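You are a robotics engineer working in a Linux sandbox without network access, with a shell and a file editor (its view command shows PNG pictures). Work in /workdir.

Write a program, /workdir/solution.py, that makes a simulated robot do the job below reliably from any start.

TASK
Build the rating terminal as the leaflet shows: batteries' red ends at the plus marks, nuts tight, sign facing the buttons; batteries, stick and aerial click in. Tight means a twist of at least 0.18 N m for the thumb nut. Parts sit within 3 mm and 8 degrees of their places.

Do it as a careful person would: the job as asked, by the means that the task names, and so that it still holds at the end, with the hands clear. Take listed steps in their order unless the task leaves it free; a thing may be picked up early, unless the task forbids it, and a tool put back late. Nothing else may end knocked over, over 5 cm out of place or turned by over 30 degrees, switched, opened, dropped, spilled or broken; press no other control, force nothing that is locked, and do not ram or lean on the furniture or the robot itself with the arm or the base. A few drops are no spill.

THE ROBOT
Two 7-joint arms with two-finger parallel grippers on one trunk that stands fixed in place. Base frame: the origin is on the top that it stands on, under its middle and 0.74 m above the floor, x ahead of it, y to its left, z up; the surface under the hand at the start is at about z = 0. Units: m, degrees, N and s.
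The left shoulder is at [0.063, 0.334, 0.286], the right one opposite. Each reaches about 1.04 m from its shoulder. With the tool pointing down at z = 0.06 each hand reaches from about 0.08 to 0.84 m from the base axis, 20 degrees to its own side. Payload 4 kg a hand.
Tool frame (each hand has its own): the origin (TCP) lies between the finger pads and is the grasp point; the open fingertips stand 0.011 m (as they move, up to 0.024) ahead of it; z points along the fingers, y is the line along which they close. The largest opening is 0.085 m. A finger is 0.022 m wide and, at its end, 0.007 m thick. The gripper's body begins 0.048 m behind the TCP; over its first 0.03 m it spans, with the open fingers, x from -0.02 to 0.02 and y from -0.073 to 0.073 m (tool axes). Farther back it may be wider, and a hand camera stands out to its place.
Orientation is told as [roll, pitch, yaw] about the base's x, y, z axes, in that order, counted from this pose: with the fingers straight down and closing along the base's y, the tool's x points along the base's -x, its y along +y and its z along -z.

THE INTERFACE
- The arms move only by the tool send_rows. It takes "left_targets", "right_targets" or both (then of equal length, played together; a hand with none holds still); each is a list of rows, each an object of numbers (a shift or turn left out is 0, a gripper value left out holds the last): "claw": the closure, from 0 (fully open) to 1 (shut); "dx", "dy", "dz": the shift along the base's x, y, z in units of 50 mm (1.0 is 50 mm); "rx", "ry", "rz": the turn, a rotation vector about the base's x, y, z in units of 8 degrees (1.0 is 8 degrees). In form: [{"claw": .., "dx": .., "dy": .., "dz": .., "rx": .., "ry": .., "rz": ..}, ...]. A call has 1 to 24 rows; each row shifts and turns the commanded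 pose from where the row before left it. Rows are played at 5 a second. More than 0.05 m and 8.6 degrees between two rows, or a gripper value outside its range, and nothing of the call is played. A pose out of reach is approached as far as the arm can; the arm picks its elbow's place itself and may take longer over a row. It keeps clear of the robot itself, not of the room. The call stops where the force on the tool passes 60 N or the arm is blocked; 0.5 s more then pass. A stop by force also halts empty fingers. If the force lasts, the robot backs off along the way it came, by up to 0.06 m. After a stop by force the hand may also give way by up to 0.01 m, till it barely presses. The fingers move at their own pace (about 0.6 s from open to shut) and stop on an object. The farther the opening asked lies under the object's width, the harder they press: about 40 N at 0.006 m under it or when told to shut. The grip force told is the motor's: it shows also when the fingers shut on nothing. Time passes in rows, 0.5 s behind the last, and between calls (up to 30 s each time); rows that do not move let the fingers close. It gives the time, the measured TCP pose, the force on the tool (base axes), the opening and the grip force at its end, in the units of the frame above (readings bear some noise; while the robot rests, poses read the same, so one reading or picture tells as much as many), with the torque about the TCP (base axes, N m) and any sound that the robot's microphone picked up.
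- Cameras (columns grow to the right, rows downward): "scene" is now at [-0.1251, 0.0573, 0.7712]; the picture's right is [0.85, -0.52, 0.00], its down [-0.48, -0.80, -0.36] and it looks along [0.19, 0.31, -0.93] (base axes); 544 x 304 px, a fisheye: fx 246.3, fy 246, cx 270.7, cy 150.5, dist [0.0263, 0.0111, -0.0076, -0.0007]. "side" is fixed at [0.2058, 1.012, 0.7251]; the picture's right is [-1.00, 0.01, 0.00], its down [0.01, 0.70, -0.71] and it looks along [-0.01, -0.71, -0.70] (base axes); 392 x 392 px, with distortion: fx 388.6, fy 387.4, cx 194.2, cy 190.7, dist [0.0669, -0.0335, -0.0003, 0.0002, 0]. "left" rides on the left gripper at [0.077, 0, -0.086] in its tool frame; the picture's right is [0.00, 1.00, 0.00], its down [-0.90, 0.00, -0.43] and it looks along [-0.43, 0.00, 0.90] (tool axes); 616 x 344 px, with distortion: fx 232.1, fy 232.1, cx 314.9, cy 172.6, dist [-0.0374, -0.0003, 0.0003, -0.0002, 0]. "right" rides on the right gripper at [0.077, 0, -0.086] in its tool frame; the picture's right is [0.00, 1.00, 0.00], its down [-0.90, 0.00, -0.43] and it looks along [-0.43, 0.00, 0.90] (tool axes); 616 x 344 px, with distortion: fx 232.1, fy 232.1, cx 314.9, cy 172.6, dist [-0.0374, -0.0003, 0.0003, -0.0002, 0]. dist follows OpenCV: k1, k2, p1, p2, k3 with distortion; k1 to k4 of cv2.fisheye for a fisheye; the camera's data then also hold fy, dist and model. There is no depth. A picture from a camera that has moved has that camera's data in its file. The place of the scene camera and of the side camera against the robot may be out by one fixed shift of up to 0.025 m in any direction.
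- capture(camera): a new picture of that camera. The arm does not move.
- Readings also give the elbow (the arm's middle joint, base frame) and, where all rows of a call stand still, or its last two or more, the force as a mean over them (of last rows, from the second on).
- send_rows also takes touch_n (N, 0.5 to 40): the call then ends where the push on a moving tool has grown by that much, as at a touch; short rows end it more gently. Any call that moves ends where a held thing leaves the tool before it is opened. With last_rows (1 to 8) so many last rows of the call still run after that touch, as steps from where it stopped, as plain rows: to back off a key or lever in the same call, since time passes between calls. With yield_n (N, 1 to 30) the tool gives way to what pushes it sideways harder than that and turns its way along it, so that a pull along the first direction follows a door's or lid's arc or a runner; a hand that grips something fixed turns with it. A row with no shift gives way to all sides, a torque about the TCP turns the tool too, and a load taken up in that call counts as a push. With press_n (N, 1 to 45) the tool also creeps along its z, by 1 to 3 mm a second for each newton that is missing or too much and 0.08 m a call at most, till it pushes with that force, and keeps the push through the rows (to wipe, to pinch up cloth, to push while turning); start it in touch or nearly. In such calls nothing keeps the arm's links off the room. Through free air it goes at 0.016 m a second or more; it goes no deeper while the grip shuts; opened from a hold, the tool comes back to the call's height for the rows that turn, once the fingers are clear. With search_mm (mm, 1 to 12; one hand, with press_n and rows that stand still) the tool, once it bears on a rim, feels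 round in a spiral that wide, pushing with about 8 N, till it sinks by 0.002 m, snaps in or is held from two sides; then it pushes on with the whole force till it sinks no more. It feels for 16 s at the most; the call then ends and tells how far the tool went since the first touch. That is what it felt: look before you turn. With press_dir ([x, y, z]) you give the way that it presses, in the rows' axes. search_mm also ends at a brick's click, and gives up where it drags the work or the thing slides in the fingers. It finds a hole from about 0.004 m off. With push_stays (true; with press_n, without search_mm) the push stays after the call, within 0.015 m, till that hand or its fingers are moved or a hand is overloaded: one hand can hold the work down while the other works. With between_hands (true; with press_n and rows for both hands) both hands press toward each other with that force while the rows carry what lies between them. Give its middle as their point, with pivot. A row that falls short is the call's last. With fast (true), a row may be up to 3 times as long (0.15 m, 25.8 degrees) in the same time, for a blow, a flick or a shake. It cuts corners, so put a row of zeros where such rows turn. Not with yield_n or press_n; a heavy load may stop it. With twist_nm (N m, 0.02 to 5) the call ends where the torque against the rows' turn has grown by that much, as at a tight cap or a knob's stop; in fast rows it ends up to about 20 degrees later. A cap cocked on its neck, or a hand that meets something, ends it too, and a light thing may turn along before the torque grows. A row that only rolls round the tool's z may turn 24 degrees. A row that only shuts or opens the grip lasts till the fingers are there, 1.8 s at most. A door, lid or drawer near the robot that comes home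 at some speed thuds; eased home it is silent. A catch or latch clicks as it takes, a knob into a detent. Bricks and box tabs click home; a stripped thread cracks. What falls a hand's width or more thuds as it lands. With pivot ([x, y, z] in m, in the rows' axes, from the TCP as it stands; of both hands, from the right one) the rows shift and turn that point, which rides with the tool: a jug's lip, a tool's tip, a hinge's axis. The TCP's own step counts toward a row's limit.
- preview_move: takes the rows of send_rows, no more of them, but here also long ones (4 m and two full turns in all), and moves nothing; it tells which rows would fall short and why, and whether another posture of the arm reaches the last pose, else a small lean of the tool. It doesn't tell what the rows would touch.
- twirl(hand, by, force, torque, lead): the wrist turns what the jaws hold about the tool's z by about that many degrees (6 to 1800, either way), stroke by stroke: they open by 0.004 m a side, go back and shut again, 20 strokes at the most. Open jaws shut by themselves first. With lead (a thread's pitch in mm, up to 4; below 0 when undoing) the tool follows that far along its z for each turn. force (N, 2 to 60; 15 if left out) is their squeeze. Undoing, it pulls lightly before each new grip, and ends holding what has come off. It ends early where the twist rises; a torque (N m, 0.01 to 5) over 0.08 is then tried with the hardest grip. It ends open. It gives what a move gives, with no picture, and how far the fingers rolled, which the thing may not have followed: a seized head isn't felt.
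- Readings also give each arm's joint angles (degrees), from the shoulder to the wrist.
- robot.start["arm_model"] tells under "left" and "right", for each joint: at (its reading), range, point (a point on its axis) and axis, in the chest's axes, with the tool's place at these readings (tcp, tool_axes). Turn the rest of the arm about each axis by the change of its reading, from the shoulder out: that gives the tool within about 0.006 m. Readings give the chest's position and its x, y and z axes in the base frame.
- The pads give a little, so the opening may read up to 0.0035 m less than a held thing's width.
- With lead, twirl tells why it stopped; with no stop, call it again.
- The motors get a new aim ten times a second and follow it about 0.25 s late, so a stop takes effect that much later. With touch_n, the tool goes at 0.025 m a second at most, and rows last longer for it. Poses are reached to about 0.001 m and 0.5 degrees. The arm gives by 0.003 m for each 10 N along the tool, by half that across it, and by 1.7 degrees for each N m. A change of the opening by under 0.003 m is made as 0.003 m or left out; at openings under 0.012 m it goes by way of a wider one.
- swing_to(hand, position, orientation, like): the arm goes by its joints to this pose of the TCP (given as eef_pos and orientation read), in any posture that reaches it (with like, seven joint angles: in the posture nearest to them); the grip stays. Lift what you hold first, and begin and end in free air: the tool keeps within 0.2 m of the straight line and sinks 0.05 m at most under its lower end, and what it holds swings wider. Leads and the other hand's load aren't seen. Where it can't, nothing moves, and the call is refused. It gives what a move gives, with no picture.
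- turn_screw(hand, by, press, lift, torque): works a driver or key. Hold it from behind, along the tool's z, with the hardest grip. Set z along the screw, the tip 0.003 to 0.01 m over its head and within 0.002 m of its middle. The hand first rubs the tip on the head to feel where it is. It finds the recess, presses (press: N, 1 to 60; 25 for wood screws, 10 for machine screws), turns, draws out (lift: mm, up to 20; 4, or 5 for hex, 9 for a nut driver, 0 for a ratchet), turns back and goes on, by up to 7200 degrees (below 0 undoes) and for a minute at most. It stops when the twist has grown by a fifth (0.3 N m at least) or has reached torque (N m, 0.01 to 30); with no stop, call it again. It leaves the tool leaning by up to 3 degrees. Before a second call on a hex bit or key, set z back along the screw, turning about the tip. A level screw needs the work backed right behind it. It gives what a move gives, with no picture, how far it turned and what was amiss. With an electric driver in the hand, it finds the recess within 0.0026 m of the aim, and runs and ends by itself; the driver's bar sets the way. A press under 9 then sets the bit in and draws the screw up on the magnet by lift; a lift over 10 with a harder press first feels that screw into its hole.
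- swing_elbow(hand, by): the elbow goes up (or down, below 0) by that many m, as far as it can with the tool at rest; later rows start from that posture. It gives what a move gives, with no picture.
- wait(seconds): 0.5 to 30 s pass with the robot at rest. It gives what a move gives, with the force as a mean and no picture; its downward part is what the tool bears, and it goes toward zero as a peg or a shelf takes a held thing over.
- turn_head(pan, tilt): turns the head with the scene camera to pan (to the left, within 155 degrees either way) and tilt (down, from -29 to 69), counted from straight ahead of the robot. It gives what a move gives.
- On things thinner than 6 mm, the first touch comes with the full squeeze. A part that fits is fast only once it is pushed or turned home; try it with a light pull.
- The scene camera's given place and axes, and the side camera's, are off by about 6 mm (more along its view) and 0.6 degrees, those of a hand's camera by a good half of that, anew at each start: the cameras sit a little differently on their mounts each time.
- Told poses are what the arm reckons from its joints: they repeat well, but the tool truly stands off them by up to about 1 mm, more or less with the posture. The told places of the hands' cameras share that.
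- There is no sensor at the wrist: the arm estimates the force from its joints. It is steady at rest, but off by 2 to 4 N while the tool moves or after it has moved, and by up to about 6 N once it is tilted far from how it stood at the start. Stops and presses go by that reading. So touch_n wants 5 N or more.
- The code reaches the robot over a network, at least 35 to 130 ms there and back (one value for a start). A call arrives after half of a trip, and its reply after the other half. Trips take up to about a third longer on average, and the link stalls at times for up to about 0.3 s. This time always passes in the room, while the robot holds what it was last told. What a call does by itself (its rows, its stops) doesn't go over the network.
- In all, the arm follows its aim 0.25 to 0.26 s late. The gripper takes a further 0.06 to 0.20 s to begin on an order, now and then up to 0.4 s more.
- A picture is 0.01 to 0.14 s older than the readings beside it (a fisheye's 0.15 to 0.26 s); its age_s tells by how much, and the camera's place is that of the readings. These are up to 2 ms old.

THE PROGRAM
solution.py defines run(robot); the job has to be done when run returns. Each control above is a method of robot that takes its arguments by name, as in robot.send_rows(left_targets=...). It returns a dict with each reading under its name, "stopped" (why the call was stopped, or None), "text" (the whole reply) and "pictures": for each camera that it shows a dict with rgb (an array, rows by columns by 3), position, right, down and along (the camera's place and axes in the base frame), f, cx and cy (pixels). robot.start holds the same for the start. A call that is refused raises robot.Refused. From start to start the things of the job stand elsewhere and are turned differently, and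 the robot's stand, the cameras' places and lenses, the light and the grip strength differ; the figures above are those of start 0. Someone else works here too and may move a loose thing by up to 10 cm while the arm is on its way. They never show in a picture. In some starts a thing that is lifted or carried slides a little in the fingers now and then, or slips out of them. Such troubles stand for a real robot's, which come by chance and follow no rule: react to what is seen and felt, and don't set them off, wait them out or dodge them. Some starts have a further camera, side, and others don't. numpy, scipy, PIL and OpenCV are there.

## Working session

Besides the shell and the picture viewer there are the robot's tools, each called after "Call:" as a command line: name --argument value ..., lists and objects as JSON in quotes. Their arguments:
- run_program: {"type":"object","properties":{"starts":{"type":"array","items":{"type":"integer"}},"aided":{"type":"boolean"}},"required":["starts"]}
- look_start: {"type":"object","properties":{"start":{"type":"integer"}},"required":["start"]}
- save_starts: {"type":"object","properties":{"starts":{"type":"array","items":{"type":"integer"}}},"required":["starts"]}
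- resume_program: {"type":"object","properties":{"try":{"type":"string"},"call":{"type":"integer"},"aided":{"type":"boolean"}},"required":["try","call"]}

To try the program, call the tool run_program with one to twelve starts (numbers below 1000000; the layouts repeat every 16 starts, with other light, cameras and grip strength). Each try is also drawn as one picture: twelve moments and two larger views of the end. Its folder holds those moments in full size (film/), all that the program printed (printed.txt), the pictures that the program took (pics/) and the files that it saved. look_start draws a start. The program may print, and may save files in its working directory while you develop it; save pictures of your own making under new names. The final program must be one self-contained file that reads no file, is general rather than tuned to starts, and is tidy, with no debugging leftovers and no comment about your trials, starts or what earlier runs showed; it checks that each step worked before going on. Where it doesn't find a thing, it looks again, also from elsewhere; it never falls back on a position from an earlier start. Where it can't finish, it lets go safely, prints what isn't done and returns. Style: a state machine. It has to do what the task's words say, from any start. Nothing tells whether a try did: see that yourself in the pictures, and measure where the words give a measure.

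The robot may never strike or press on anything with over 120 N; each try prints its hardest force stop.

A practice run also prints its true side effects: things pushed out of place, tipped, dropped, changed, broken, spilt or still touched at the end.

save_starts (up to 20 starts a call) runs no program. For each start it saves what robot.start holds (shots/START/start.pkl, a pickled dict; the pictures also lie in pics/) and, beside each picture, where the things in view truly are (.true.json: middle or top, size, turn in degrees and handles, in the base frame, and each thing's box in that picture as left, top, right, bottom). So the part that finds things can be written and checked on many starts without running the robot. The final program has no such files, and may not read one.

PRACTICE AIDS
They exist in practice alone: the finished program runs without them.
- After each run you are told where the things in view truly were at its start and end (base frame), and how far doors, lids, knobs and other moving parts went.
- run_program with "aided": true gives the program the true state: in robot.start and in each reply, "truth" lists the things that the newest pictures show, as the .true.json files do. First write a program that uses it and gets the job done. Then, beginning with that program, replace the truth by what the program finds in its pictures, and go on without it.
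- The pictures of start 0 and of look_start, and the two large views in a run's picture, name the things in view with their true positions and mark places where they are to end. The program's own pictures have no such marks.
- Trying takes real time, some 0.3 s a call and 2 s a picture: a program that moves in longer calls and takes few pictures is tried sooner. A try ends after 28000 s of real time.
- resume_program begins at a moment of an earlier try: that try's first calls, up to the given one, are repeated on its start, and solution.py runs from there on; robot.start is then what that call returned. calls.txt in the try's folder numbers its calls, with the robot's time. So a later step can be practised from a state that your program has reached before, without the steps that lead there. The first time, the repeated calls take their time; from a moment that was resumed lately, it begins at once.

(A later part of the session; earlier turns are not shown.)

```bash
cd /workdir; cat src/40_job.py
```

```text
# --------------------------------------------------------------------------- the job

PATIENCE = 10  # setbacks allowed for one part
DETOUR = 7.0  # what putting a part down on the way costs, in the measure of a grasp's cost
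ASKEW = slack((1.2, 0.4, 2), (1, 2, 2))  # how far a part may sit from where the fingers took it
SETTLED = slack((2, 2, 2), (2, 2, 3))
THREAD_TURNS, THREAD_PITCH, TIGHT = 6, 1.0, 0.18  # turns, mm a turn, N m


class Job:
    """The state machine: each state is a method that does one step and gives the next state."""

    def __init__(self, robot):
        self.robot = robot
        readings = dict(robot.start)
        self.left, self.right = self.arms = [Arm(robot, readings, side) for side in ("left", "right")]
        self.case, self.tray = Thing("case", CASE_FINDER), Thing("tray", TRAY_FINDER)
        self.parts = parts_list(self.case)
        self.things = [self.tray, self.case] + self.parts
        self.table, self.right_end = np.ones(GRID.shape[:2], bool), min(-0.39, self.right.pose[1, 3] - 0.085)
        self.leaflet, self.rails = None, []
        self.views, self.arm, self.failed = [], self.right, None
        self.part = self.move = self.goal = self.held = None
        self.misfits = 0

    # ---- what is where

    @property
    def furniture(self):
        return [(TRUNK, np.eye(4)), (WALL, shift(0, self.right_end, 0))] + ([] if self.leaflet is None else [(LEAFLET, self.leaflet)])

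    def bodies(self, *without):
        return self.furniture + [(thing.shape, thing.pose) for thing in self.things if thing.pose is not None and thing not in without]

    def other(self, arm):
        return self.right if arm is self.left else self.left

    def seat(self, thing):
        return self.case.pose @ thing.seat

    def set_case(self, pose):
        self.case.pose = level(*pose[:2, 3], 0, yaw_of(pose))
        for thing in self.parts:
            if thing.fitted:
                thing.pose = self.seat(thing)

    def see_table(self):
        self.right_end, left_end = table_ends(Evidence(self.views, self.furniture[:1]))
        self.table = (GRID[..., 1] > self.right_end + 0.01) & (GRID[..., 1] < left_end - 0.01)

    def on_seat(self, thing):
        """Whether a part that is not yet fitted stands in or on its seat."""
        offset = thing.centre - carry(self.seat(thing), thing.shape.middle)
        return length(offset[:2]) < 4 * MM and offset[2] < thing.kind.depth + 2 * MM

    def unfastened(self):
        """The fitted parts that only rest in their seats and have not been inspected since."""
        return [thing for thing in self.parts if thing.fitted and not (thing.inspected or thing.kind.clicks or thing.kind.screws)]

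    def accept(self, thing):
        thing.fitted, thing.inspected, thing.pose, self.failed = True, False, self.seat(thing), None
        return self.choose

    def look(self):
        view = self.arm.look()
        view.side, view.other_arm = self.arm.side, self.other(self.arm).bodies
        return view

    def search(self, thing, where):
        """Looks for a thing in the latest views: at its place in the tray, if it has one, and then anywhere."""
        evidence = Evidence(self.views, self.bodies(thing))
        if thing.home is not None and self.tray.pose is not None:
            home = self.tray.pose @ thing.home
            pose, merit = thing.finder.confirm(evidence.around(carry(home, thing.shape.middle)), [(home, 1)])
            if merit > 0.35:
                return pose
        return thing.finder.find(evidence, where)

    def relocate(self, thing):
        """Finds a loose part again in the latest views, where it was or near there."""
        thing.last_seen = thing.centre
        thing.pose = thing.finder.near(Evidence(self.views, self.bodies(thing)), thing.pose)
        if thing.pose is None:
            thing.pose = self.search(thing, self.table & (lengths(GRID[..., :2] - thing.last_seen[:2]) < 0.14 + thing.shape.reach))

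    def holding(self):
        width = self.move.hold.width
        return max(width - 4 * MM, 1.2 * MM) < self.arm.width < width + 7 * MM

    def see_held(self, view, leeway):
        """Measures how the part sits in the fingers."""
        if not self.holding():
            raise Setback(f"the {self.part.name} is not in the hand")
        pinch = view.tool @ shift(0, 0, fingertip(self.arm.width) - 6 * MM)
        pose, quality = refit([view], self.part.shape, view.tool @ self.held, self.bodies(self.part), leeway, pinch)
        if quality > 0.25:
            self.held = inverse(view.tool) @ pose

    def in_place(self, thing):
        """Whether the latest views show a part at its seat."""
        seat = self.see_case(self.views, thing.guide, self.bodies(thing.guide)) @ thing.seat
        pose, quality = refit(self.views, thing.shape, seat, self.bodies(thing), SETTLED)
        if thing.kind is SIGN_KIND:
            pose = thing.finder.righted(Evidence(self.views, self.bodies(thing)), pose)
        seen, meant = carry(pose, thing.shape.corners), carry(seat, thing.shape.corners)
        foot = meant[:, 2] < meant[:, 2].min() + 0.025
        return quality > 0.55 and lengths(seen - meant)[foot].max() < 2.8 * MM and apart(pose, seat)[1] < 7

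    def checked(self, thing):
        """Whether the latest views, or else closer ones, show a part at its seat."""
        if self.views and self.in_place(thing):
            return True
        self.look_over(thing.centre, 0.13)
        return bool(self.views) and self.in_place(thing)

    def see_case(self, views, guide, others):
        """Measures where the case is, by the guide; gives its pose as these views have it."""
        pose, quality = refit(views, guide.shape, guide.pose, others, slack((3, 3, 0.5), (0.2, 0.2, 1.5)))
        if quality < 0.4:
            self.case.last_seen = self.case.centre
            raise Setback("the case is not where it was")
        pose = pose if guide is self.case else pose @ inverse(guide.seat)
        self.set_case(pose)
        return pose

    # ---- moving about

    def parking(self, arm):
        return pointing((0.24, 0.66, 0.33), 240) if arm is self.left else pointing((0.36, max(-0.36, self.right_end + 0.26), 0.33), 190)

    def park(self, arm):
        if apart(arm.aim, self.parking(arm))[0] > 0.02:
            arm.travel(self.parking(arm), self.bodies() + self.other(arm).bodies)

    def use(self, arm):
        """Makes an arm the one at work, and takes the other out of its way."""
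        self.arm = self.other(arm)
        self.park(self.arm)
        self.arm = arm

    def go(self, goal, onward=()):
        """Takes the hand to the goal with what it holds."""
        load, carried = np.zeros((0, 4)), []
        if self.held is not None:
            load, carried = self.part.shape.balls(12 * MM), [self.part]
            load[:, :3] = carry(self.held, load[:, :3])
        self.arm.travel(goal, self.bodies(*carried) + self.other(self.arm).bodies, load, onward)

    def go_to_any(self, poses):
        """Takes the hand to the first of the poses that it reaches with ease; tells whether there was one."""
        strains, balls = self.arm.strain(poses), hand_balls(round(self.arm.width, 3))
        easiest = (poses[k] for k in np.argsort(strains.round(1), kind="stable") if strains[k] < np.inf)
        for pose in itertools.islice((pose for pose in easiest if clearance([pose], balls, self.bodies(), 0.02) >= 0.02), 4):
            with contextlib.suppress(NoWay):
                self.go(pose)
                return True
        return False

    def view_from(self, point, far, bearing):
        """A picture of a point, with the hand about that far from it and turned by about bearing from the arm's line."""
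        away = unit((point - self.arm.shoulder) * (1, 1, 0))
        yaw = np.degrees(np.arctan2(away[1], away[0])) + 180 + bearing
        poses = [moved(pointing(point, yaw + turned, pitch) @ shift(0.02, 0, -far - more), out * away)
                 for turned in (0, 30, -30) for more in (0, 0.04) for pitch in (0, -15, 15) for out in (0, -0.05, 0.05, -0.1, 0.1)]
        return [self.look()] if self.go_to_any(poses) else []

    def look_over(self, point, far):
        """Two pictures of a point from different sides."""
        if self.held is None:
            poses = [pointing(point + far * EZ, yaw) for yaw in range(0, 360, 45)]
            self.use(min(self.arms, key=lambda arm: min(arm.strain(poses).min(), 9) + 0.5 * (arm is not self.arm)))
        twist = np.random.uniform(-30, 30)
        self.views = [view for bearing in (-45, 45) for view in self.view_from(point, far, bearing + twist)]

    def look_everywhere(self, stray):
        """Pictures of the whole table from both hands; the places they are taken from stray by up to that much."""
        self.views = []
        for arm, places in ((self.right, [(0.33, 0.06), (0.2, -0.02), (0.33, -0.12), (0.33, -0.34)]),
                            (self.left, [(0.33, 0.66), (0.33, 0.45), (0.33, 0.24), (0.18, 0.16)])):
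            self.use(arm)
            arm.grip(FULL_OPENING)
            for place in places:
                if place[1] < -0.3 and self.case.pose is None:
                    self.see_table()
                x, y = np.array(place) + np.random.uniform(-stray, stray, 2)
                spot, yaw = (x, max(y, self.right_end + 0.26), 0.3), 180 + np.random.uniform(-stray, stray) * 700
                if self.go_to_any([pointing(spot, yaw, pitch) for pitch in (12, 0, 25)][:3 if stray else 1]):
                    self.views.append(self.look())

    def placing(self, height):
        """The tool's pose that has the held part that high above its goal."""
        return moved(self.goal @ self.move.place.spin @ inverse(self.held), height * EZ)

    def short(self):
        """How far the held part stands above its goal."""
        return self.arm.pose[2, 3] - self.placing(0)[2, 3]

    def plan(self):
        """The part's next move: to its seat, or to a place from where that is easier."""
        thing = self.part
        bodies, whim = self.bodies(thing), 0.7 * thing.tries
        kind, arms, source = thing.kind, self.arms, None
        if self.held is None:
            source = Grasps(kind, thing.pose, arms, bodies, whim, self.on_seat(thing))
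        else:
            kind, arms = dataclasses.replace(kind, holds=[Hold(inverse(self.held), self.move.hold.width, 0)]), [self.arm]
        move = best_move(source, Grasps(kind, self.seat(thing), arms, bodies, whim, True)) if self.misfits < 3 else None
        limit = np.inf if move is None else move.cost - DETOUR
        if limit > 1:
            target = Grasps(thing.kind, self.seat(thing), self.arms, bodies, whim, True)
            for pose in resting_places(kind, bodies + self.rails, self.table, thing.centre):
                first = best_move(source, Grasps(kind, pose, arms, bodies, whim), limit)
                if first is not None:
                    second = best_move(Grasps(thing.kind, pose, self.arms, bodies, whim), target, limit - first.cost)
                    cost = first.cost + (second.cost if second else 100 - angle(pose[:3, 2], thing.pose[:3, 2]) / 3)
                    if cost < limit:
                        move, limit = first, cost
        if move is None:
            raise Setback(f"no grasp takes the {thing.name} further")
        return move

    # ---- the states: getting to know the table

    def rise(self):
        for arm in self.arms:
            x, _, z = arm.pose[:3, 3]
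            arm.line(moved(arm.aim, (min(0, 0.42 - x), 0, 0.34 - z)), 0.045)
        return self.survey

    def survey(self):
        """Finds the table's ends, the large things and the leaflet."""
        self.look_everywhere(0.05 * bool(self.case.tries))
        self.see_table()
        for thing in self.things:
            if isinstance(thing.finder, Flat):
                thing.pose = self.search(thing, self.table)
        if self.leaflet is None:
            self.leaflet = find_leaflet(Evidence(self.views, self.bodies()), self.table)
        if self.case.pose is None:
            raise Setback("the case was not found")
        return self.calibrate

    def calibrate(self):
        """Finds how each camera sits on its hand, from views of the case all round."""
        for arm in self.arms:
            self.use(arm)
            views = []
            for bearing, opening in ((-120, 0.085), (-40, 0.03), (40, 0.06), (120, 0.015)):
                arm.grip(opening)
                views += self.view_from(self.case.pose[:3, 3], 0.14, bearing)
            if len(views) < 2:
                raise Setback("the case could not be viewed")
            arm.mount, pose = calibrate(views, CASE, self.case.pose, self.furniture)
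            if arm is self.left:
                self.set_case(pose)
            arm.offset = arm.offset + self.case.pose[:3, 3] - pose[:3, 3]
            for view in self.views + views:
                if view.side == arm.side:
                    view.mount, view.offset = arm.mount, arm.offset
        self.read_marks(views)
        return self.find_parts

    def read_marks(self, views):
        """Turns each battery's seat so that its red end lies at the bay's plus mark."""
        spots = np.array([(x, y, 0) for x in range(-3, 4) for y in range(-3, 4)]) * MM
        for battery in self.parts[:len(BAYS)]:
            redness = 0
            for side, view in itertools.product(SIDES, views):
                pixels = view.project(carry(self.case.pose, spots + (battery.seat[0, 3] + side * MARK_X * MM, MARK_Y * MM, FLOOR * MM)))
                colours = view.sample(pixels[None])[0]
                redness += side * np.clip(colours[:, 0] - colours[:, 1], 0, None) @ view.inside(pixels, 1)
            battery.seat = frame(turn(EY, np.copysign(90, redness))[:3, :3], battery.seat[:3, 3])

    def find_parts(self):
        for thing in self.things:
            if isinstance(thing.finder, Flat) and thing.pose is not None and thing is not self.case:
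                thing.pose = thing.finder.refine(Evidence(self.views, self.bodies(thing)), thing.pose)[0]
                if thing.kind is not None:
                    self.rails.append((RAILS_AROUND, shift(*thing.centre[:2], 0)))
        for thing in sorted(self.parts, key=lambda thing: (thing.home is None, "button" not in thing.name)):
            if thing.pose is None:
                thing.pose = self.search(thing, self.table)
        return self.choose

    # ---- the states: one part after the other

    def choose(self):
        self.part = next((thing for thing in self.parts if not thing.fitted), None)
        self.misfits = 0
        if (self.part is None or self.part.kind is PLATE_KIND) and self.unfastened():
            return self.inspect
        if self.part is None:
            return self.finish
        return self.seek if self.part.pose is None else self.approach

    def seek(self):
        """Looks for a part that is missing: around where it was, and failing that all over the table."""
        thing = self.part
        spot, thing.last_seen = thing.last_seen, None
        if spot is None:
            self.look_everywhere(0.05)
        else:
            self.look_over(spot * (1, 1, 0), 0.22)
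        thing.pose = self.search(thing, self.table) if self.views else None
        if thing.pose is None:
            raise Setback(f"the {thing.name} was not found")
        return self.approach

    def approach(self):
        """Looks at the part from beside and from above its grasp, until the grasp holds good."""
        thing, self.move = self.part, self.plan()
        for _ in range(3):
            grasp, centre = self.move.pick, thing.centre
            self.use(self.move.arm)
            self.arm.grip(max(grasp.opening, 0.04))
            asides = [backed(grasp.tool, 0.1) @ shift(x, side * y, 0) for x, y in ((0, 0.08), (-0.03, 0.05)) for side in SIDES]
            self.views = [self.look()] if self.go_to_any(asides) else []
            self.go(backed(grasp.tool, HOVER))
            self.views.append(self.look())
            for other in self.parts:
                if other is thing or (thing.tries and not other.fitted and other.pose is not None and length(other.centre - centre) < 0.1):
                    self.relocate(other)
            if thing.pose is None:
                return self.seek
            self.move = self.plan()
            if length(thing.centre - centre) < 0.02 and self.move.arm is self.arm:
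                break
        if self.on_seat(thing) and angle(thing.pose[:3, 2], self.seat(thing)[:3, 2]) < 12:
            if thing.kind.clicks and not isinstance(self.failed, Stuck):
                return self.push_home
            if not (thing.kind.clicks or thing.kind.screws) and self.in_place(thing):
                return self.accept(thing)
        return self.pick

    def pick(self):
        thing, grasp = self.part, self.move.pick
        self.use(self.move.arm)
        arm = self.arm
        arm.grip(grasp.opening)
        self.go(backed(grasp.tool, HOVER), [grasp.tool])
        arm.line(backed(grasp.tool, 0.035))
        if arm.feel(grasp.tool, 5 * MM, 9) and apart(arm.pose, grasp.tool)[0] > 2 * MM:
            raise Setback(f"the fingers met something on the way to the {thing.name}")
        if thing.kind.screws and self.on_seat(thing):
            self.unscrew()
        arm.grip(0)
        self.held = inverse(self.move.hold.tool)
        self.see_held(self.look(), slack((2.5, 0.4, 0.5), (1, 1, 2)))
        arm.line(moved(arm.aim, 0.02 * EZ), 7 * MM)
        arm.line(moved(arm.aim, 0.03 * EZ))
        return self.bring

    def unscrew(self):
        for _ in range(5):
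            self.arm.twirl(-900, THREAD_PITCH, 0.7)
            if self.holding():
                return
        raise Setback("the thumb nut does not come off")

    def bring(self):
        """Carries the part to just above its seat, or above a resting place."""
        view = self.look()
        self.see_held(view, ASKEW)
        self.part.pose = view.tool @ self.held
        self.move = self.plan()
        self.goal = self.move.goal
        self.go(self.placing(self.part.kind.depth + 0.025), [self.placing(0)])
        return self.align if np.allclose(self.goal, self.seat(self.part)) else self.set_down

    def set_down(self):
        self.see_held(self.look(), ASKEW)
        self.arm.line(self.placing(0.018))
        self.arm.feel(self.placing(-8 * MM), 2 * MM, 6)
        self.let_go(self.move.place.opening)
        return self.choose

    def align(self):
        """Lines the part up with its seat, both seen in the same picture."""
        thing = self.part
        for height in (9 * MM, 3 * MM, 3 * MM):
            view = self.look()
            self.see_held(view, ASKEW)
            if self.misfits >= 3:
                raise Setback(f"the {thing.name} sits badly in the hand")
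            others = self.bodies(thing, thing.guide) + [(thing.shape, view.tool @ self.held)]
            self.goal = self.see_case([view], thing.guide, others) @ thing.seat
            pose = self.placing(thing.kind.depth + height)
            aside = length((pose - self.arm.aim)[:2, 3])
            if aside > 4 * MM:
                self.arm.line(moved(pose, max(0, self.arm.aim[2, 3] - pose[2, 3]) * EZ))
            self.arm.line(pose, 8 * MM)
            if height < 5 * MM and aside < MM:
                break
        return self.insert

    def insert(self):
        """Lowers the part into its seat, feeling for the way in where it bears on the rim."""
        arm, thing, kind = self.arm, self.part, self.part.kind
        arm.clicked = False
        arm.feel(self.placing(-4 * MM), 1.5 * MM, 6)
        if self.short() > kind.depth - 2.2 * MM and kind is not BATTERY_KIND:
            arm.press(10, 3, search_mm=4)
        if kind.clicks:
            arm.press_to_click()
        arm.ease()
        strayed = length((arm.pose - self.placing(0))[:2, 3]) > 5 * MM
        if not arm.clicked and (strayed or not -5 * MM < self.short() < kind.depth - 2.2 * MM):
            self.misfits += 1
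            if kind is STICK_KIND and self.misfits == 2:
                thing.seat = thing.seat @ turn(EZ, 180)
            raise Setback(f"the {thing.name} did not go in")
        return self.tighten if kind.screws else self.release

    def push_home(self):
        """Presses a part that stands in its seat the rest of the way, with the shut fingertips on its top."""
        thing, arm = self.part, self.arm
        seated = np.r_[thing.centre[:2], carry(self.seat(thing), thing.shape.corners)[:, 2].max() + fingertip(0)]
        arm.grip(0)
        if not self.go_to_any([pointing(seated + 0.04 * EZ, yaw) for yaw in range(0, 360, 30)]):
            raise NoWay(f"the top of the {thing.name} is out of reach")
        arm.clicked = False
        touched = arm.feel(moved(arm.aim, -0.044 * EZ), 2 * MM, 6)
        if touched:
            arm.press_to_click()
        down = touched and abs(arm.pose[2, 3] - seated[2]) < 1.5 * MM
        arm.line(moved(arm.aim, HOVER * EZ), 0.02)
        if not (arm.clicked or down):
            raise Stuck(f"the {thing.name} does not click in")
        return self.accept(thing)

    def tighten(self):
        """Runs the nut down its stud, and turns it on until it bears the twist."""
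        arm, nut, width = self.arm, self.part, self.move.hold.width
        nut.pose, self.held = arm.pose @ self.held, None
        arm.grip(width + 9 * MM)
        height = self.goal[2, 3] + (THREAD_TURNS * THREAD_PITCH - 3) * MM + fingertip(width)
        arm.line(pointing((*nut.centre[:2], height), heading(arm.pose)[0]))
        turns = 0
        for _ in range(6):
            rolled, stopped = arm.twirl(360 * np.clip(THREAD_TURNS + 0.3 - turns, 0.6, 2.5), THREAD_PITCH, 1.4 * TIGHT)
            turns += rolled / 360
            if stopped:
                break
        if not stopped or turns < THREAD_TURNS - 2 or not any(arm.wrench(5) > 1.7 * TIGHT for _ in range(8)):
            raise Setback("the thumb nut did not get tight")
        self.accept(nut)
        arm.untangle(self.parking(arm))
        return self.choose

    def let_go(self, opening):
        self.part.pose, self.held = self.arm.pose @ self.held, None
        self.arm.grip(opening)
        self.arm.line(backed(self.arm.aim, HOVER), 0.02)

    def release(self):
        """Lets go, and looks whether the part sits in its place."""
        thing = self.part
        self.let_go(self.move.place.opening)
        if thing.kind.clicks:
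            return self.accept(thing) if self.arm.clicked else self.approach
        self.views = [self.look()]
        if not self.checked(thing):
            raise Setback(f"the {thing.name} is not in its place")
        return self.accept(thing)

    def inspect(self):
        """Looks from the front whether the parts that only rest in their seats are still there."""
        self.look_over(carry(self.case.pose, (0, -0.06, 0.03)), 0.17)
        for thing in self.unfastened():
            thing.inspected = True
            if not self.checked(thing):
                thing.fitted, thing.last_seen, thing.pose = False, thing.centre, None
        return self.choose

    # ---- the states: setbacks and the end

    def recover(self):
        """Gets the hand clear after a setback, and takes the work up again."""
        arm, thing = self.arm, self.part
        arm.ease()
        if self.held is not None:
            arm.take(self.robot.wait(seconds=1))
            if not self.holding():
                thing.pose, thing.last_seen, self.held = None, arm.pose[:3, 3], None
                arm.grip(arm.width + 8 * MM)
        if arm.pose[2, 3] < 0.16:
            arm.play(between(arm.aim, backed(arm.aim, 0.04), 0.01))
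        if isinstance(self.failed, NoWay):
            with contextlib.suppress(self.robot.Refused):
                arm.untangle(self.parking(arm))
        if thing is None:
            return self.survey
        if self.case.last_seen is not None:
            return self.find_case
        return self.choose if self.held is None else self.bring

    def find_case(self):
        """Looks for the case around where it was, by its face plate once that is on."""
        self.look_over(self.case.last_seen, 0.22)
        guide = next((thing for thing in self.parts if thing.fitted and thing.kind is PLATE_KIND), self.case)
        loose = [(thing.shape, thing.pose) for thing in self.things
                 if thing.pose is not None and not thing.fitted and thing not in (self.case, self.part)]
        pose = guide.finder.find(Evidence(self.views, self.furniture + loose), self.table) if self.views else None
        if pose is None:
            raise Setback("the case was not found")
        self.set_case(pose)
        self.case.last_seen = None
        return self.choose if self.held is None else self.bring

    def finish(self):
        """Puts down what is still held, takes the hands clear and tells what is not done."""
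        with contextlib.suppress(Setback, self.robot.Refused):
            if self.held is not None:
                self.arm.feel(moved(self.arm.aim, -self.arm.aim[2, 3] * EZ), 5 * MM, 6)
                self.let_go(self.arm.width + 8 * MM)
            for arm in (self.arm, self.other(self.arm)):
                self.park(arm)
        undone = [thing.name for thing in self.parts if not thing.fitted]
        print(f"Not done: {', '.join(undone)} ({self.failed})." if undone else "The terminal is built.")

    def step(self, state):
        try:
            return state()
        except (Setback, self.robot.Refused) as setback:
            self.failed, thing = setback, self.part or self.case
            thing.tries += 1
            return self.recover if thing.tries <= PATIENCE else self.finish


def run(robot):
    job = Job(robot)
    state = job.rise
    while state is not None:
        state = job.step(state)
```

```bash
cd /workdir; cat src/20_vision.py src/25_finding.py | head -c 29500
```

```text
# --------------------------------------------------------------------------- pictures

HUES = {"red": (0, 15, 0.5), "orange": (27, 12, 0.66), "yellow": (53, 13, 0.64), "green": (124, 39, 0.2),
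        "teal": (182, 19, 0.4), "blue": (223, 17, 0.38), "purple": (280, 28, 0.35)}  # hue, spread, least saturation


def ramp(x, middle, spread):
    return np.clip(0.5 + (x - middle) / (2 * spread), 0, 1)


def evened(rgb):
    """The picture with the colour cast and the exposure that make the table's wood look as usual."""
    hue, saturation, value = np.moveaxis(cv2.cvtColor(rgb[::4, ::4].copy(), cv2.COLOR_RGB2HSV), -1, 0)
    wood = rgb[::4, ::4][(hue > 20) & (hue < 55) & (saturation > 0.22) & (saturation < 0.6) & (value > 70)]
    if len(wood) < 400:
        return rgb
    gains = (WOOD / np.median(wood, 0)).astype(np.float32)
    return rgb * gains.mean() * (gains / gains.mean()) ** 0.7


def tones(rgb):
    """For each tone, how much of it each pixel has (0 to 1)."""
    hue, saturation, value = np.moveaxis(cv2.cvtColor(rgb, cv2.COLOR_RGB2HSV), -1, 0)
    chroma = saturation * value
    shares = {name: ramp(-np.abs(wrap(hue - middle)), -spread, 3) * ramp(saturation, least, 0.07) * ramp(chroma, 75 * least + 6, 8)
              for name, (middle, spread, least) in HUES.items()}
    shares["wood"] = ramp(-np.abs(hue - 38), -24, 4) * ramp(saturation, 0.2, 0.07)
    plain = ramp(-chroma, -42, 10)
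    around = cv2.morphologyEx(value, cv2.MORPH_CLOSE, np.ones((61, 61), np.uint8))
    shares["black"] = plain * ramp(-value / np.clip(around, 80, 150), -0.6, 0.15)
    shares["white"] = ramp(-saturation, -0.22, 0.07) * ramp(value, 172, 22)
    shares["grey"] = (1 - shares["wood"]) * (1 - shares["white"]) * (1 - shares["green"])
    shares["any"] = 1 - shares["wood"]
    return shares


class View:
    """A hand camera's picture, with the tool's pose and the grip's opening at that moment."""

    def __init__(self, picture, mount, width, offset=(0, 0, 0)):
        self.rgb = picture["rgb"].astype(np.float32)
        self.f = np.array([picture["f"], picture.get("fy", picture["f"])])
        self.centre = np.array([picture["cx"], picture["cy"]])
        self.dist = np.r_[picture.get("dist", []), np.zeros(5)][:5]
        told = np.column_stack([picture["right"], picture["down"], picture["along"]])
        self.told = frame(Rotation.from_matrix(told).as_matrix(), picture["position"]) @ inverse(NOMINAL_MOUNT)
        self.mount, self.width, self.offset = mount, width, offset
        self.fingers, self.other_arm = finger_shape(width), []

    def tones(self):
        return tones(evened(cv2.GaussianBlur(self.rgb, (0, 0), 0.7)))

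    @property
    def tool(self):
        return moved(self.told, self.offset)

    @property
    def hiding(self):
        return [(self.fingers, self.tool)] + self.other_arm

    @property
    def camera(self):
        return self.tool @ self.mount

    @property
    def eye(self):
        return self.camera[:3, 3]

    def warp(self, xy):
        k1, k2, p1, p2, k3 = self.dist
        x, y = xy[..., 0], xy[..., 1]
        rr = np.minimum(x * x + y * y, 4.0)
        gain = 1 + rr * (k1 + rr * (k2 + rr * k3))
        return np.stack([x * gain + 2 * p1 * x * y + p2 * (rr + 2 * x * x),
                         y * gain + p1 * (rr + 2 * y * y) + 2 * p2 * x * y], -1)

    def project(self, points):
        q = carry(inverse(self.camera), points)
        pixels = self.warp(q[..., :2] / np.maximum(q[..., 2:], 1e-4)) * self.f + self.centre
        return np.where(q[..., 2:] > 0.01, pixels, -1e3)

    def rays(self, pixels):
        target = (np.asarray(pixels, float) - self.centre) / self.f
        xy = target.copy()
        for _ in range(7):
            xy += target - self.warp(xy)
        return unit(np.concatenate([xy, np.ones_like(xy[..., :1])], -1)) @ self.camera[:3, :3].T

    def on_plane(self, pixels, z):
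        rays = self.rays(pixels)
        return self.eye + rays * ((z - self.eye[2]) / np.minimum(rays[..., 2:], -1e-3))

    def inside(self, pixels, margin):
        return np.all((pixels > margin) & (pixels < np.array(self.rgb.shape[1::-1]) - 1 - margin), -1)

    def sample(self, pixels):
        pixels = np.asarray(pixels, np.float32)
        return cv2.remap(self.rgb, pixels[..., 0], pixels[..., 1], cv2.INTER_CUBIC, borderMode=cv2.BORDER_REPLICATE)


def unshaded(colours, paints):
    """Rows of colours with most of the light and shade of each row's paint taken out."""
    return colours - 0.8 * (colours * paints[:, None]).sum(2, keepdims=True) * paints[:, None]


class Edges:
    """The edges of a body that a view should show, and where the picture has them."""

    BESIDE = np.array([-2.2, -0.6, 0.6, 2.2])

    def __init__(self, view, shape, T, others):
        self.view, self.shape = view, shape
        eye = carry(inverse(T), view.eye)
        spacing = 2.0 ** np.round(np.log2(length(eye - shape.middle) * shape.reach ** 0.33 * 0.032))
        points, tangents = shape.outline(eye, spacing)
        world = carry(T, points)
        pixels = view.project(world)
        along = view.project(world + 1e-4 * tangents @ T[:3, :3].T) - pixels
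        sight = lengths(world - view.eye)
        keep = np.flatnonzero(view.inside(pixels, 4) & (lengths(along) * sight > 0.25e-4 * view.f[0]))
        bodies = [(shape, T)] + others
        keep = keep[cast(bodies, view.eye, unit(world[keep] - view.eye))[0] > sight[keep] - 0.4 * MM]
        normals = unit(along[keep]) @ np.array([[0, 1.0], [-1, 0]])
        beside = pixels[keep, None] + self.BESIDE[:, None] * normals[:, None]
        _, colours, owners = cast(bodies, view.eye, view.rays(beside.reshape(-1, 2)))
        colours, owners = colours.reshape(-1, 4, 3), owners.reshape(-1, 4)
        vivid = np.ptp(colours, axis=2) * (owners == 0) * (shape.reach < 0.06)
        paints = unit(colours[np.arange(len(keep)), vivid.argmax(1)]) * (vivid.max(1, keepdims=True) > 50)
        colours = unshaded(colours, paints)
        step = colours[:, 2] - colours[:, 1]
        clutter = lengths(colours[:, 0] - colours[:, 1]) + lengths(colours[:, 3] - colours[:, 2])
        unsure = np.isin(owners, unseen(bodies)).any(1)
        good = (lengths(step) > 25) & (clutter < 0.4 * lengths(step)) & ~unsure
        self.index = keep[good]
        self.points, self.normals, self.step, self.paints = points[self.index], normals[good], step[good], paints[good]
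        self.found, self.strength = np.zeros((len(self.points), 2)), np.zeros(len(self.points))

    def seek(self, T, span):
        """Looks up to span pixels to either side of each edge for the matching step in colour."""
        if not len(self.points):
            return
        offsets = np.arange(-span - 2.5, span + 2.6, 0.5)
        pixels = self.view.project(carry(T, self.points))
        line = pixels[:, None] + offsets[:, None] * self.normals[:, None]
        along = 0.8 * self.normals[:, None, ::-1] * (1, -1)
        profile = unshaded((self.view.sample(line - along) + self.view.sample(line + along)) / 2, self.paints)
        slope = gaussian_filter1d(profile, 1.3, axis=1, order=1)[:, 3:-3] * 2
        offsets, size = offsets[3:-3], lengths(slope)
        agree = np.clip(0.35 + np.einsum("nkc,nc->nk", slope, unit(self.step)) / (size + 1e-6), 0, 1)
        peak = np.zeros(size.shape, bool)
        peak[:, 1:-1] = (size[:, 1:-1] >= size[:, :-2]) & (size[:, 1:-1] > size[:, 2:])
        score = np.sqrt(size) * agree * peak * np.exp(-0.5 * (offsets / (0.9 * span)) ** 2)
        rows, best = np.arange(len(size)), np.clip(score.argmax(1), 1, size.shape[1] - 2)
        a, b, c = (size[rows, best + k] for k in (-1, 0, 1))
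        offset = offsets[best] + 0.25 * np.clip((a - c) / np.minimum(a - 2 * b + c, -1e-6), -1, 1)
        self.found = pixels + offset[:, None] * self.normals
        self.strength = np.clip((b - 2.0) / 10.0, 0, 1) * agree[rows, best] * (score[rows, best] > 0)

    def misses(self, T):
        return ((self.view.project(carry(T, self.points)) - self.found) * self.normals).sum(1)

    def slopes(self, T, about):
        """How the misses change as the body is twisted in the frame `about`."""
        world = carry(T, self.points)
        base = self.view.project(world)
        pull = np.stack([((self.view.project(world + 1e-6 * axis) - base) * self.normals).sum(1) / 1e-6
                         for axis in about[:3, :3].T], 1)
        return np.hstack([pull, np.cross(carry(inverse(about), world), pull)])

    def equations(self, T, slopes, span, tool_slack):
        """Normal equations [H | g] of the misses, allowing for the told tool pose and the body's seeming size to be a little off."""
        misses = self.misses(T)
        weights = self.strength * np.maximum(1 - (misses / (0.6 * span + 0.3)) ** 2, 0) ** 2
        of_tool = self.slopes(T, self.view.tool)
        sight = (carry(T, self.shape.middle) - self.view.eye) @ self.view.tool[:3, :3]
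        J = np.column_stack([of_tool * tool_slack, of_tool[:, :3] @ sight * MM / self.shape.reach, slopes, misses])
        G = J.T @ (J * weights[:, None])
        return (G[7:, 7:] - G[7:, :7] @ np.linalg.solve(G[:7, :7] + np.eye(7), G[:7, 7:]))[:-1]

    def tally(self, T):
        """The weight of the edges that were found in their place, and that of all."""
        weights = np.minimum(lengths(self.step), 120) / 120
        near = np.clip(1.6 - np.abs(self.misses(T)), 0, 1) * np.minimum(3 * self.strength, 1)
        return np.array([weights @ near, weights.sum()])


def slack(mm, degrees):
    """Standard deviations of a twist: mm along and degrees about x, y and z."""
    return np.r_[np.broadcast_to(mm, 3) * MM, np.radians(np.broadcast_to(degrees, 3))]


TOOL_SLACK, NO_SLACK = slack(0.25, 0.035), slack(1e-3, 1e-4)


def fit(views, shape, T, others, leeway, spans, about=None, expected=None):
    """Refines a body's pose by its edges; gives the pose and the share of its edges that match.

    leeway is how far it may be from the expected pose, in the frame `about` (the base's axes
    at its middle by default); spans are the search widths in pixels, pass by pass.
    """
    expected = T if expected is None else expected
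    about = frame(None, carry(expected, shape.middle)) if about is None else about
    tool_slack = TOOL_SLACK if len(views) > 1 else NO_SLACK
    for number, span in enumerate(spans):
        if number % 3 == 0:
            matches = [Edges(view, shape, T, others + view.hiding) for view in views]
        system = np.zeros((6, 7))
        for edges in matches:
            edges.seek(T, span)
            system += edges.equations(T, edges.slopes(T, about), span, tool_slack)
        strayed = to_twist(inverse(about) @ T @ inverse(expected) @ about)
        step = -np.linalg.solve(system[:, :6] + np.diag(leeway ** -2.0), system[:, 6] + strayed / leeway ** 2)
        T = about @ from_twist(step) @ inverse(about) @ T
    found, wanted = sum(edges.tally(T) for edges in matches)
    return T, found / (wanted + 3)


def refit(views, shape, T, others, leeway, about=None):
    """Like fit, but where that matches badly it also starts from around the expected pose."""
    about = frame(None, carry(T, shape.middle)) if about is None else about
    spans = (6, 5, 4, 3, 3, 2, 2, 1.5)
    pose, quality = fit(views, shape, T, others, leeway, spans, about)
    wide = np.diag(leeway)[leeway * np.r_[1, 1, 1, [shape.reach] * 3] > 0.9 * MM]
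    for size, twist in itertools.product((1, -1, 2, -2, 3.5, -3.5), wide):
        if quality < 0.65:
            start = about @ from_twist(size * twist) @ inverse(about) @ T
            other, better = fit(views, shape, start, others, leeway, spans, about, T)
            if better > quality + 0.12:
                pose, quality = other, better
    return pose, quality


def calibrate(views, shape, T, others):
    """The camera's true place on the hand, from views of one body and of the fingers; and the body's pose."""
    leeway = np.r_[slack((20, 20, 1), (0.1, 0.1, 20)), slack(3, 0.5)]
    mount, expected, about = views[0].mount, T, frame(None, T[:3, 3])
    for span in (9, 7, 6, 5, 4, 3, 3, 2, 2, 1.5, 1.5):
        system = np.zeros((12, 13))
        for view in views:
            view.mount = mount
            edges = Edges(view, shape, T, others + view.hiding)
            edges.seek(T, span)
            system += edges.equations(T, np.hstack([edges.slopes(T, about), -edges.slopes(T, view.tool)]), span, TOOL_SLACK)
            fingers = Edges(view, finger_shape(view.width, matched=True), view.tool, [(shape, T)] + others)
            fingers.seek(view.tool, span)
            system[6:, 6:] += fingers.equations(view.tool, -fingers.slopes(view.tool, view.tool), span, slack(0.2, 0.3))
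        strayed = np.r_[to_twist(inverse(about) @ T @ inverse(expected) @ about),
                        mount[:3, 3] - NOMINAL_MOUNT[:3, 3], to_twist(mount @ inverse(NOMINAL_MOUNT))[3:]]
        prior = np.eye(12)
        prior[6:9, 9:] = np.cross(np.eye(3), mount[:3, 3]).T
        prior /= leeway[:, None]
        step = -np.linalg.solve(system[:, :12] + prior.T @ prior, system[:, 12] + prior.T @ (strayed / leeway))
        T, mount = about @ from_twist(step[:6]) @ inverse(about) @ T, from_twist(step[6:]) @ mount
    return mount, T


# --------------------------------------------------------------------------- finding things

CELL = 0.004
GRID = np.stack(np.meshgrid(np.arange(-0.06, 0.7, CELL), np.arange(-0.8, 1.12, CELL), [0.0], indexing="ij"), -1)[:, :, 0]


def lookup(image, pixels, outside):
    pixels = np.asarray(pixels, np.float32)
    return cv2.remap(image, pixels[..., 0], pixels[..., 1], cv2.INTER_LINEAR, borderValue=outside)


class Evidence:
    """What some views show beyond the bodies that are known already."""

    def __init__(self, views, known):
        self.views, self.known = views, known
        self.depths, self.expected, self.maps = [], [], {}
        for view in views:
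            rows, columns = view.rgb.shape[:2]
            pixels = np.stack(np.meshgrid(np.arange(0.5, columns, 2), np.arange(0.5, rows, 2)), -1)
            bodies = known + view.hiding
            depth, colour, owner = cast(bodies, view.eye, view.rays(pixels.reshape(-1, 2)))
            depth[np.isin(owner, unseen(bodies))] = 0
            depth = cv2.erode(depth.reshape(pixels.shape[:2]).astype(np.float32), np.ones((2, 2), np.uint8))
            self.depths.append(cv2.resize(depth, (columns, rows), interpolation=cv2.INTER_NEAREST))
            self.expected.append(tones(colour.reshape(*pixels.shape[:2], 3).astype(np.float32)))

    def map(self, tone):
        """For each view: 1 where it has the tone unexpectedly, -1 where it lacks it, 0 where that tells nothing."""
        if tone not in self.maps:
            self.maps[tone] = []
            for view, expected in zip(self.views, self.expected):
                usual = cv2.resize(cv2.dilate(expected[tone], np.ones((3, 3), np.uint8)), view.rgb.shape[1::-1])
                printed = 0.7 * view.tones["white"] if tone in HUES else 0
                self.maps[tone].append(np.minimum(2 * view.tones[tone] - 1 + printed, 1 - usual).astype(np.float32))
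        return self.maps[tone]

    def ballots(self, points, tone):
        """For each view: whether it sees the points, and its vote (-1 to 1) for the tone there."""
        for view, depth, image in zip(self.views, self.depths, self.map(tone)):
            pixels = view.project(points)
            seen = lookup(depth, pixels, 0) > 0.985 * lengths(points - view.eye) - 2 * MM
            yield seen, lookup(image, pixels, 0) * seen

    def votes(self, points, tone):
        """The sum of the views' votes for this tone at each point, and how many see the point."""
        seen, votes = zip(*self.ballots(points, tone))
        return np.sum(votes, 0), np.sum(seen, 0)

    def plan(self, tone, z, where):
        """The votes for a tone over the table's grid at height z, within a mask."""
        rows, columns = (slice(hits.min(), hits.max() + 1) for hits in np.nonzero(where))
        total, count = self.votes(GRID[rows, columns] + z * EZ, tone)
        plan = np.zeros(where.shape, np.float32)
        plan[rows, columns] = total / (count + 0.5)
        return plan * where

    def backing(self, shape, poses):
        """For each pose of a small shape: how well (-1 to 1) the views show its paints, and by how many pixels."""
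        total, whole = np.zeros((2, len(poses)))
        for tone, points, areas, shows in shape.tinted:
            world = points @ poses[:, :3, :3].transpose(0, 2, 1) + poses[:, None, :3, 3]
            for view, (seen, votes) in zip(self.views, self.ballots(world, tone)):
                eyes = np.einsum("nij,ni->nj", poses[:, :3, :3], view.eye - poses[:, :3, 3])
                facing = np.maximum(eyes @ areas.T - (points * areas).sum(1), 0) * shows[(eyes @ BEARINGS.T).argmax(1)]
                pixels = facing * view.f[0] ** 2 / lengths(view.eye - world) ** 3
                total, whole = total + (pixels * votes).sum(1), whole + (pixels * seen).sum(1)
        return total / (whole + 20), total

    def cover(self, shape, T):
        """Like backing, for one pose but pixel by pixel."""
        total = whole = 0
        for index, view in enumerate(self.views):
            corners = view.project(carry(T, shape.corners))
            (u0, v0), (u1, v1) = np.clip([corners.min(0), corners.max(0) + 1], 0, view.rgb.shape[1::-1]).astype(int)
            u, v = (axis.ravel() for axis in np.meshgrid(np.arange(u0, u1), np.arange(v0, v1)))
            depth, colour, owner = cast([(shape, T)], view.eye, view.rays(np.c_[u, v]))
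            seen = (owner == 0) & (self.depths[index][v, u] > 0.985 * depth - 2 * MM)
            for tone, *_ in shape.tinted:
                painted = seen & (lengths(unit(colour) - unit(PAINTS[tone])) < 1e-3)
                total, whole = total + self.map(tone)[index][v, u] @ painted, whole + painted.sum()
        return total / (whole + 20), total

    def around(self, point, count=3):
        """The same, from the nearest views that have the point in plain sight."""
        sights = sorted((length(point - view.eye), index) for index, view in enumerate(self.views)
                        if lookup(self.depths[index], view.project(point[None, None]), 0) > 0 and view.inside(view.project(point), 12))
        part = copy.copy(self)
        part.views, part.depths, part.expected = ([items[index] for _, index in sights[:count]]
                                                  for items in (self.views, self.depths, self.expected))
        part.maps = {}
        return part


def table_ends(evidence):
    """Where along y the table's wood ends, to the right and to the left."""
    total, count = evidence.votes(GRID[15:165:3], "any")
    bare = ((total < 0).sum(0) > 0.15 * (count > 0).sum(0)) | ((count > 0).sum(0) < 10)
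    y = GRID[0, :, 1]
    return y[~bare & (y < -0.3)].max(initial=y[0]), y[~bare & (y > 0.65)].min(initial=y[-1])


def rectangles(plan, size, count):
    """The likeliest level poses (x, y, yaw up to a half turn) of a rectangle of votes that has others around it."""
    reach = int(np.hypot(*size) / 2 / CELL) + 6
    offsets = np.stack(np.meshgrid(*[np.arange(-reach, reach + 1) * CELL] * 2, [0.0], indexing="ij"), -1)[:, :, 0]
    yaws, scores = np.arange(0, 180, 3.0), []
    for yaw in yaws:
        beyond = (np.abs(carry(turn(EZ, -yaw), offsets)[..., :2]) - np.divide(size, 2)).max(-1)
        inside, rim = ramp(-beyond, 0, CELL / 2), np.clip(-beyond / CELL, -1, 1) * (np.abs(beyond) < 4 * CELL)
        scores.append(cv2.filter2D(plan, -1, inside / inside.sum() / 2 + rim / np.abs(rim).sum(), borderType=cv2.BORDER_CONSTANT))
    scores = np.array(scores)
    for _ in range(count):
        k, i, j = np.unravel_index(scores.argmax(), scores.shape)
        if scores[k, i, j] > 0.35:
            yield level(*GRID[i, j], yaws[k])
        scores[np.abs(wrap(2 * (yaws - yaws[k]))) < 30, max(i - 5, 0):i + 6, max(j - 5, 0):j + 6] = 0


def find_leaflet(evidence, where):
    """The pose of the leaflet's stand, by the straight foot of its sheet."""
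    plan = evidence.plan("any", 0, where & (GRID[..., 0] > 0.36))
    plan = np.clip(2.5 * plan + 1.1, -1, 1) * (np.abs(plan) > 0.01)
    for spot in rectangles(plan, (0.43, 0.044), 1):
        return spot if spot[0, 1] > 0 else spot @ turn(EZ, 180)
    return None


def levels(bodies, spot):
    """The heights that something could rest on around a spot."""
    eye = np.r_[spot[:2], 1.0]
    points = np.concatenate([[spot], ring(spot, 0.012, 0.012)[0], ring(spot, 0.024, 0.024)[0]])
    rays = unit(points - eye)
    heights = np.round(1 + cast(bodies, eye, rays)[0] * rays[:, 2], 3)
    values, counts = np.unique(heights[heights < 0.06], return_counts=True)
    return values[np.argsort(-counts)[:2]] if len(values) else [0.0]


def resting(shape, attitude, spot, z):
    """The pose with this attitude that has the shape's brightest part over spot and its lowest point at z."""
    origin = np.r_[spot[:2], 0] - carry(attitude, shape.tinted[-1][1].mean(0))
    return moved(attitude, np.r_[origin[:2], z - carry(attitude, shape.corners)[:, 2].min()])


class Flat:
    """How a large flat thing is found: by its tone, at one of the heights, within a leeway."""

    def __init__(self, shape, tone, heights, leeway):
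        self.shape, self.tone, self.heights, self.leeway = shape, tone, heights, leeway

    def refine(self, evidence, pose):
        views = evidence.around(carry(pose, self.shape.middle)).views or evidence.views[-2:]
        return fit(views, self.shape, pose, evidence.known, self.leeway, (8, 6, 5, 4, 3, 3, 2, 2, 1.5))

    def near(self, evidence, pose):
        """Its pose if it is about where it was, else None."""
        pose, quality = self.refine(evidence, pose)
        return pose if quality > 0.55 else None

    def find(self, evidence, where):
        """Its pose if it lies within the mask, else None."""
        best, pose = 0.4, None
        for spot in rectangles(evidence.plan(self.tone, self.heights[0] + 0.01, where), (self.shape.hi - self.shape.lo)[:2], 3):
            for z, flip in itertools.product(self.heights, (0, 180)):
                T, quality = self.refine(evidence, spot @ level(0, 0, z, flip))
                if quality > best:
                    best, pose = quality, T
            if best > 0.55:
                break
        return pose


class Small:
    """How a small painted thing is found.

    rests are the ways it can lie: (axis, degrees about it, how usual that is, mm that it sinks into a hole).
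    """

    def __init__(self, shape, rests):
        self.shape = shape
        upright_is_round = shape.round.all()
        ways = [(turn(EZ, yaw) @ turn(axis, degrees), usual, sum(sunk) * MM) for axis, degrees, usual, *sunk in rests
                for yaw in ([0] if upright_is_round and degrees % 180 == 0 else range(0, 360, 15))]
        self.attitudes, self.usual, self.sunk = (np.array(column) for column in zip(*ways))

    def guesses(self, evidence, spot):
        """The ways of lying near a spot that the views back best, and how usual they are."""
        heights = levels(evidence.known, spot)
        poses = np.array([resting(self.shape, attitude, spot, max(z - sunk, 0))
                          for z in heights for attitude, sunk in zip(self.attitudes, self.sunk)])
        usual = np.tile(self.usual, len(heights))
        for step, keep in ((6 * MM, 40), (3 * MM, 24), (1.5 * MM, 14), (0.8 * MM, 6)):
            moves = np.array([shift(x * step, y * step, 0) for x in (-1, 0, 1) for y in (-1, 0, 1)])
            tried = moves[None] @ poses[:, None]
            scores = evidence.backing(self.shape, tried.reshape(-1, 4, 4))[1].reshape(len(poses), -1)
            order = np.argsort(-scores.max(1) - np.abs(scores.max(1)) * (usual - 1))[:keep]
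            poses, usual = tried[order, scores.argmax(1)[order]], usual[order]
        return list(zip(poses, usual))

    def confirm(self, evidence, guesses):
        """The best of the guesses after refining them by their edges, and its merit (0 to 1)."""
        found = []
        for T, usual in guesses:
            if evidence.views and evidence.backing(self.shape, T[None])[0][0] > -0.2:
                T, quality = fit(evidence.views, self.shape, T, evidence.known, slack((4, 4, 1), (0.5, 0.5, 8)), (4, 3, 3, 2, 2, 1.5))
                share, pixels = evidence.cover(self.shape, T)
                found.append((usual * pixels * (0.5 + quality), (quality + share) / 2, T))
        _, merit, pose = max(found, key=lambda entry: entry[0], default=(0, 0, None))
        return pose, merit

    def at(self, evidence, spot, *more):
        evidence = evidence.around(spot)
        pose, merit = self.confirm(evidence, self.guesses(evidence, spot) + list(more))
        if pose is not None and merit < 0.7:
            leaning = fit(evidence.views, self.shape, pose, evidence.known, slack(4, 12), (5, 4, 4, 3, 3, 3, 2, 2, 1.5))[0]
            leaning, better = self.confirm(evidence, [(leaning, 1)])
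            if better > merit + 0.08:
                return leaning, better
        return pose, merit

    def near(self, evidence, pose):
        """Its pose if it is about where it was, else None."""
        pose, merit = self.at(evidence, carry(pose, self.shape.tinted[-1][1].mean(0)), (pose, 0.9))
        return pose if merit > 0.45 else None

    def find(self, evidence, where):
        """Its pose if it lies within the mask, else None."""
        tone, points = self.shape.tinted[-1][:2]
        size = max(2, int(np.ptp(points, axis=0).mean() * 0.7 / CELL))
        heights = (0.007, 0.02, 0.033, 0.046)
        plans = np.array([cv2.blur(evidence.plan(tone, z, where) - ~where, (size, size)) for z in heights])
        pose, best = None, 0.35
        for _ in range(6):
            k, i, j = np.unravel_index(plans.argmax(), plans.shape)
            if plans[k, i, j] <= 0 or best > 0.6:
                break
            plans[:, max(i - 4, 0):i + 5, max(j - 4, 0):j + 5] = -1
            T, merit = self.at(evidence, GRID[i, j] + heights[k] * EZ)
            if merit > best:
                pose, best = T, merit
        return pose


class Printed(Small):
    """How the sign is found: of the four poses that have the same outline, the one that has its stars where they show."""

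    STARS = np.array([(x, -2.1, z) for x in range(-26, 27, 2) for z in (62, 64, 66)]) * MM

    def stars(self, evidence, T):
        """How well (-1 to 1) the views show yellow on blue at the place of the stars; 0 if none shows that place."""
        points, votes = carry(T, self.STARS), []
        for view, (seen, _) in zip(evidence.views, evidence.ballots(points[None], "blue")):
            if seen.mean() > 0.6 and unit(points.mean(0) - view.eye) @ T[:3, 1] > 0.2:
                red, _, blue = view.sample(view.project(points[None]))[seen].T
                votes.append(np.clip(5 * np.percentile((red - blue) / (blue + 10), 80) + 1.2, -1, 1))
        return sum(votes) / (len(votes) + 0.1)

    def righted(self, evidence, pose):
        middle = frame(None, self.shape.middle)
        poses = [pose] + [pose @ middle @ turn(axis, 180) @ inverse(middle) for axis in (EZ, EY, EX)]
        return poses[np.argmax([self.stars(evidence, T) - 0.1 * rank for rank, T in enumerate(poses)])]

    def confirm(self, evidence, guesses):
        pose, merit = super().confirm(evidence, guesses)
        return pose if pose is None else self.righted(evidence, pose), merit
```

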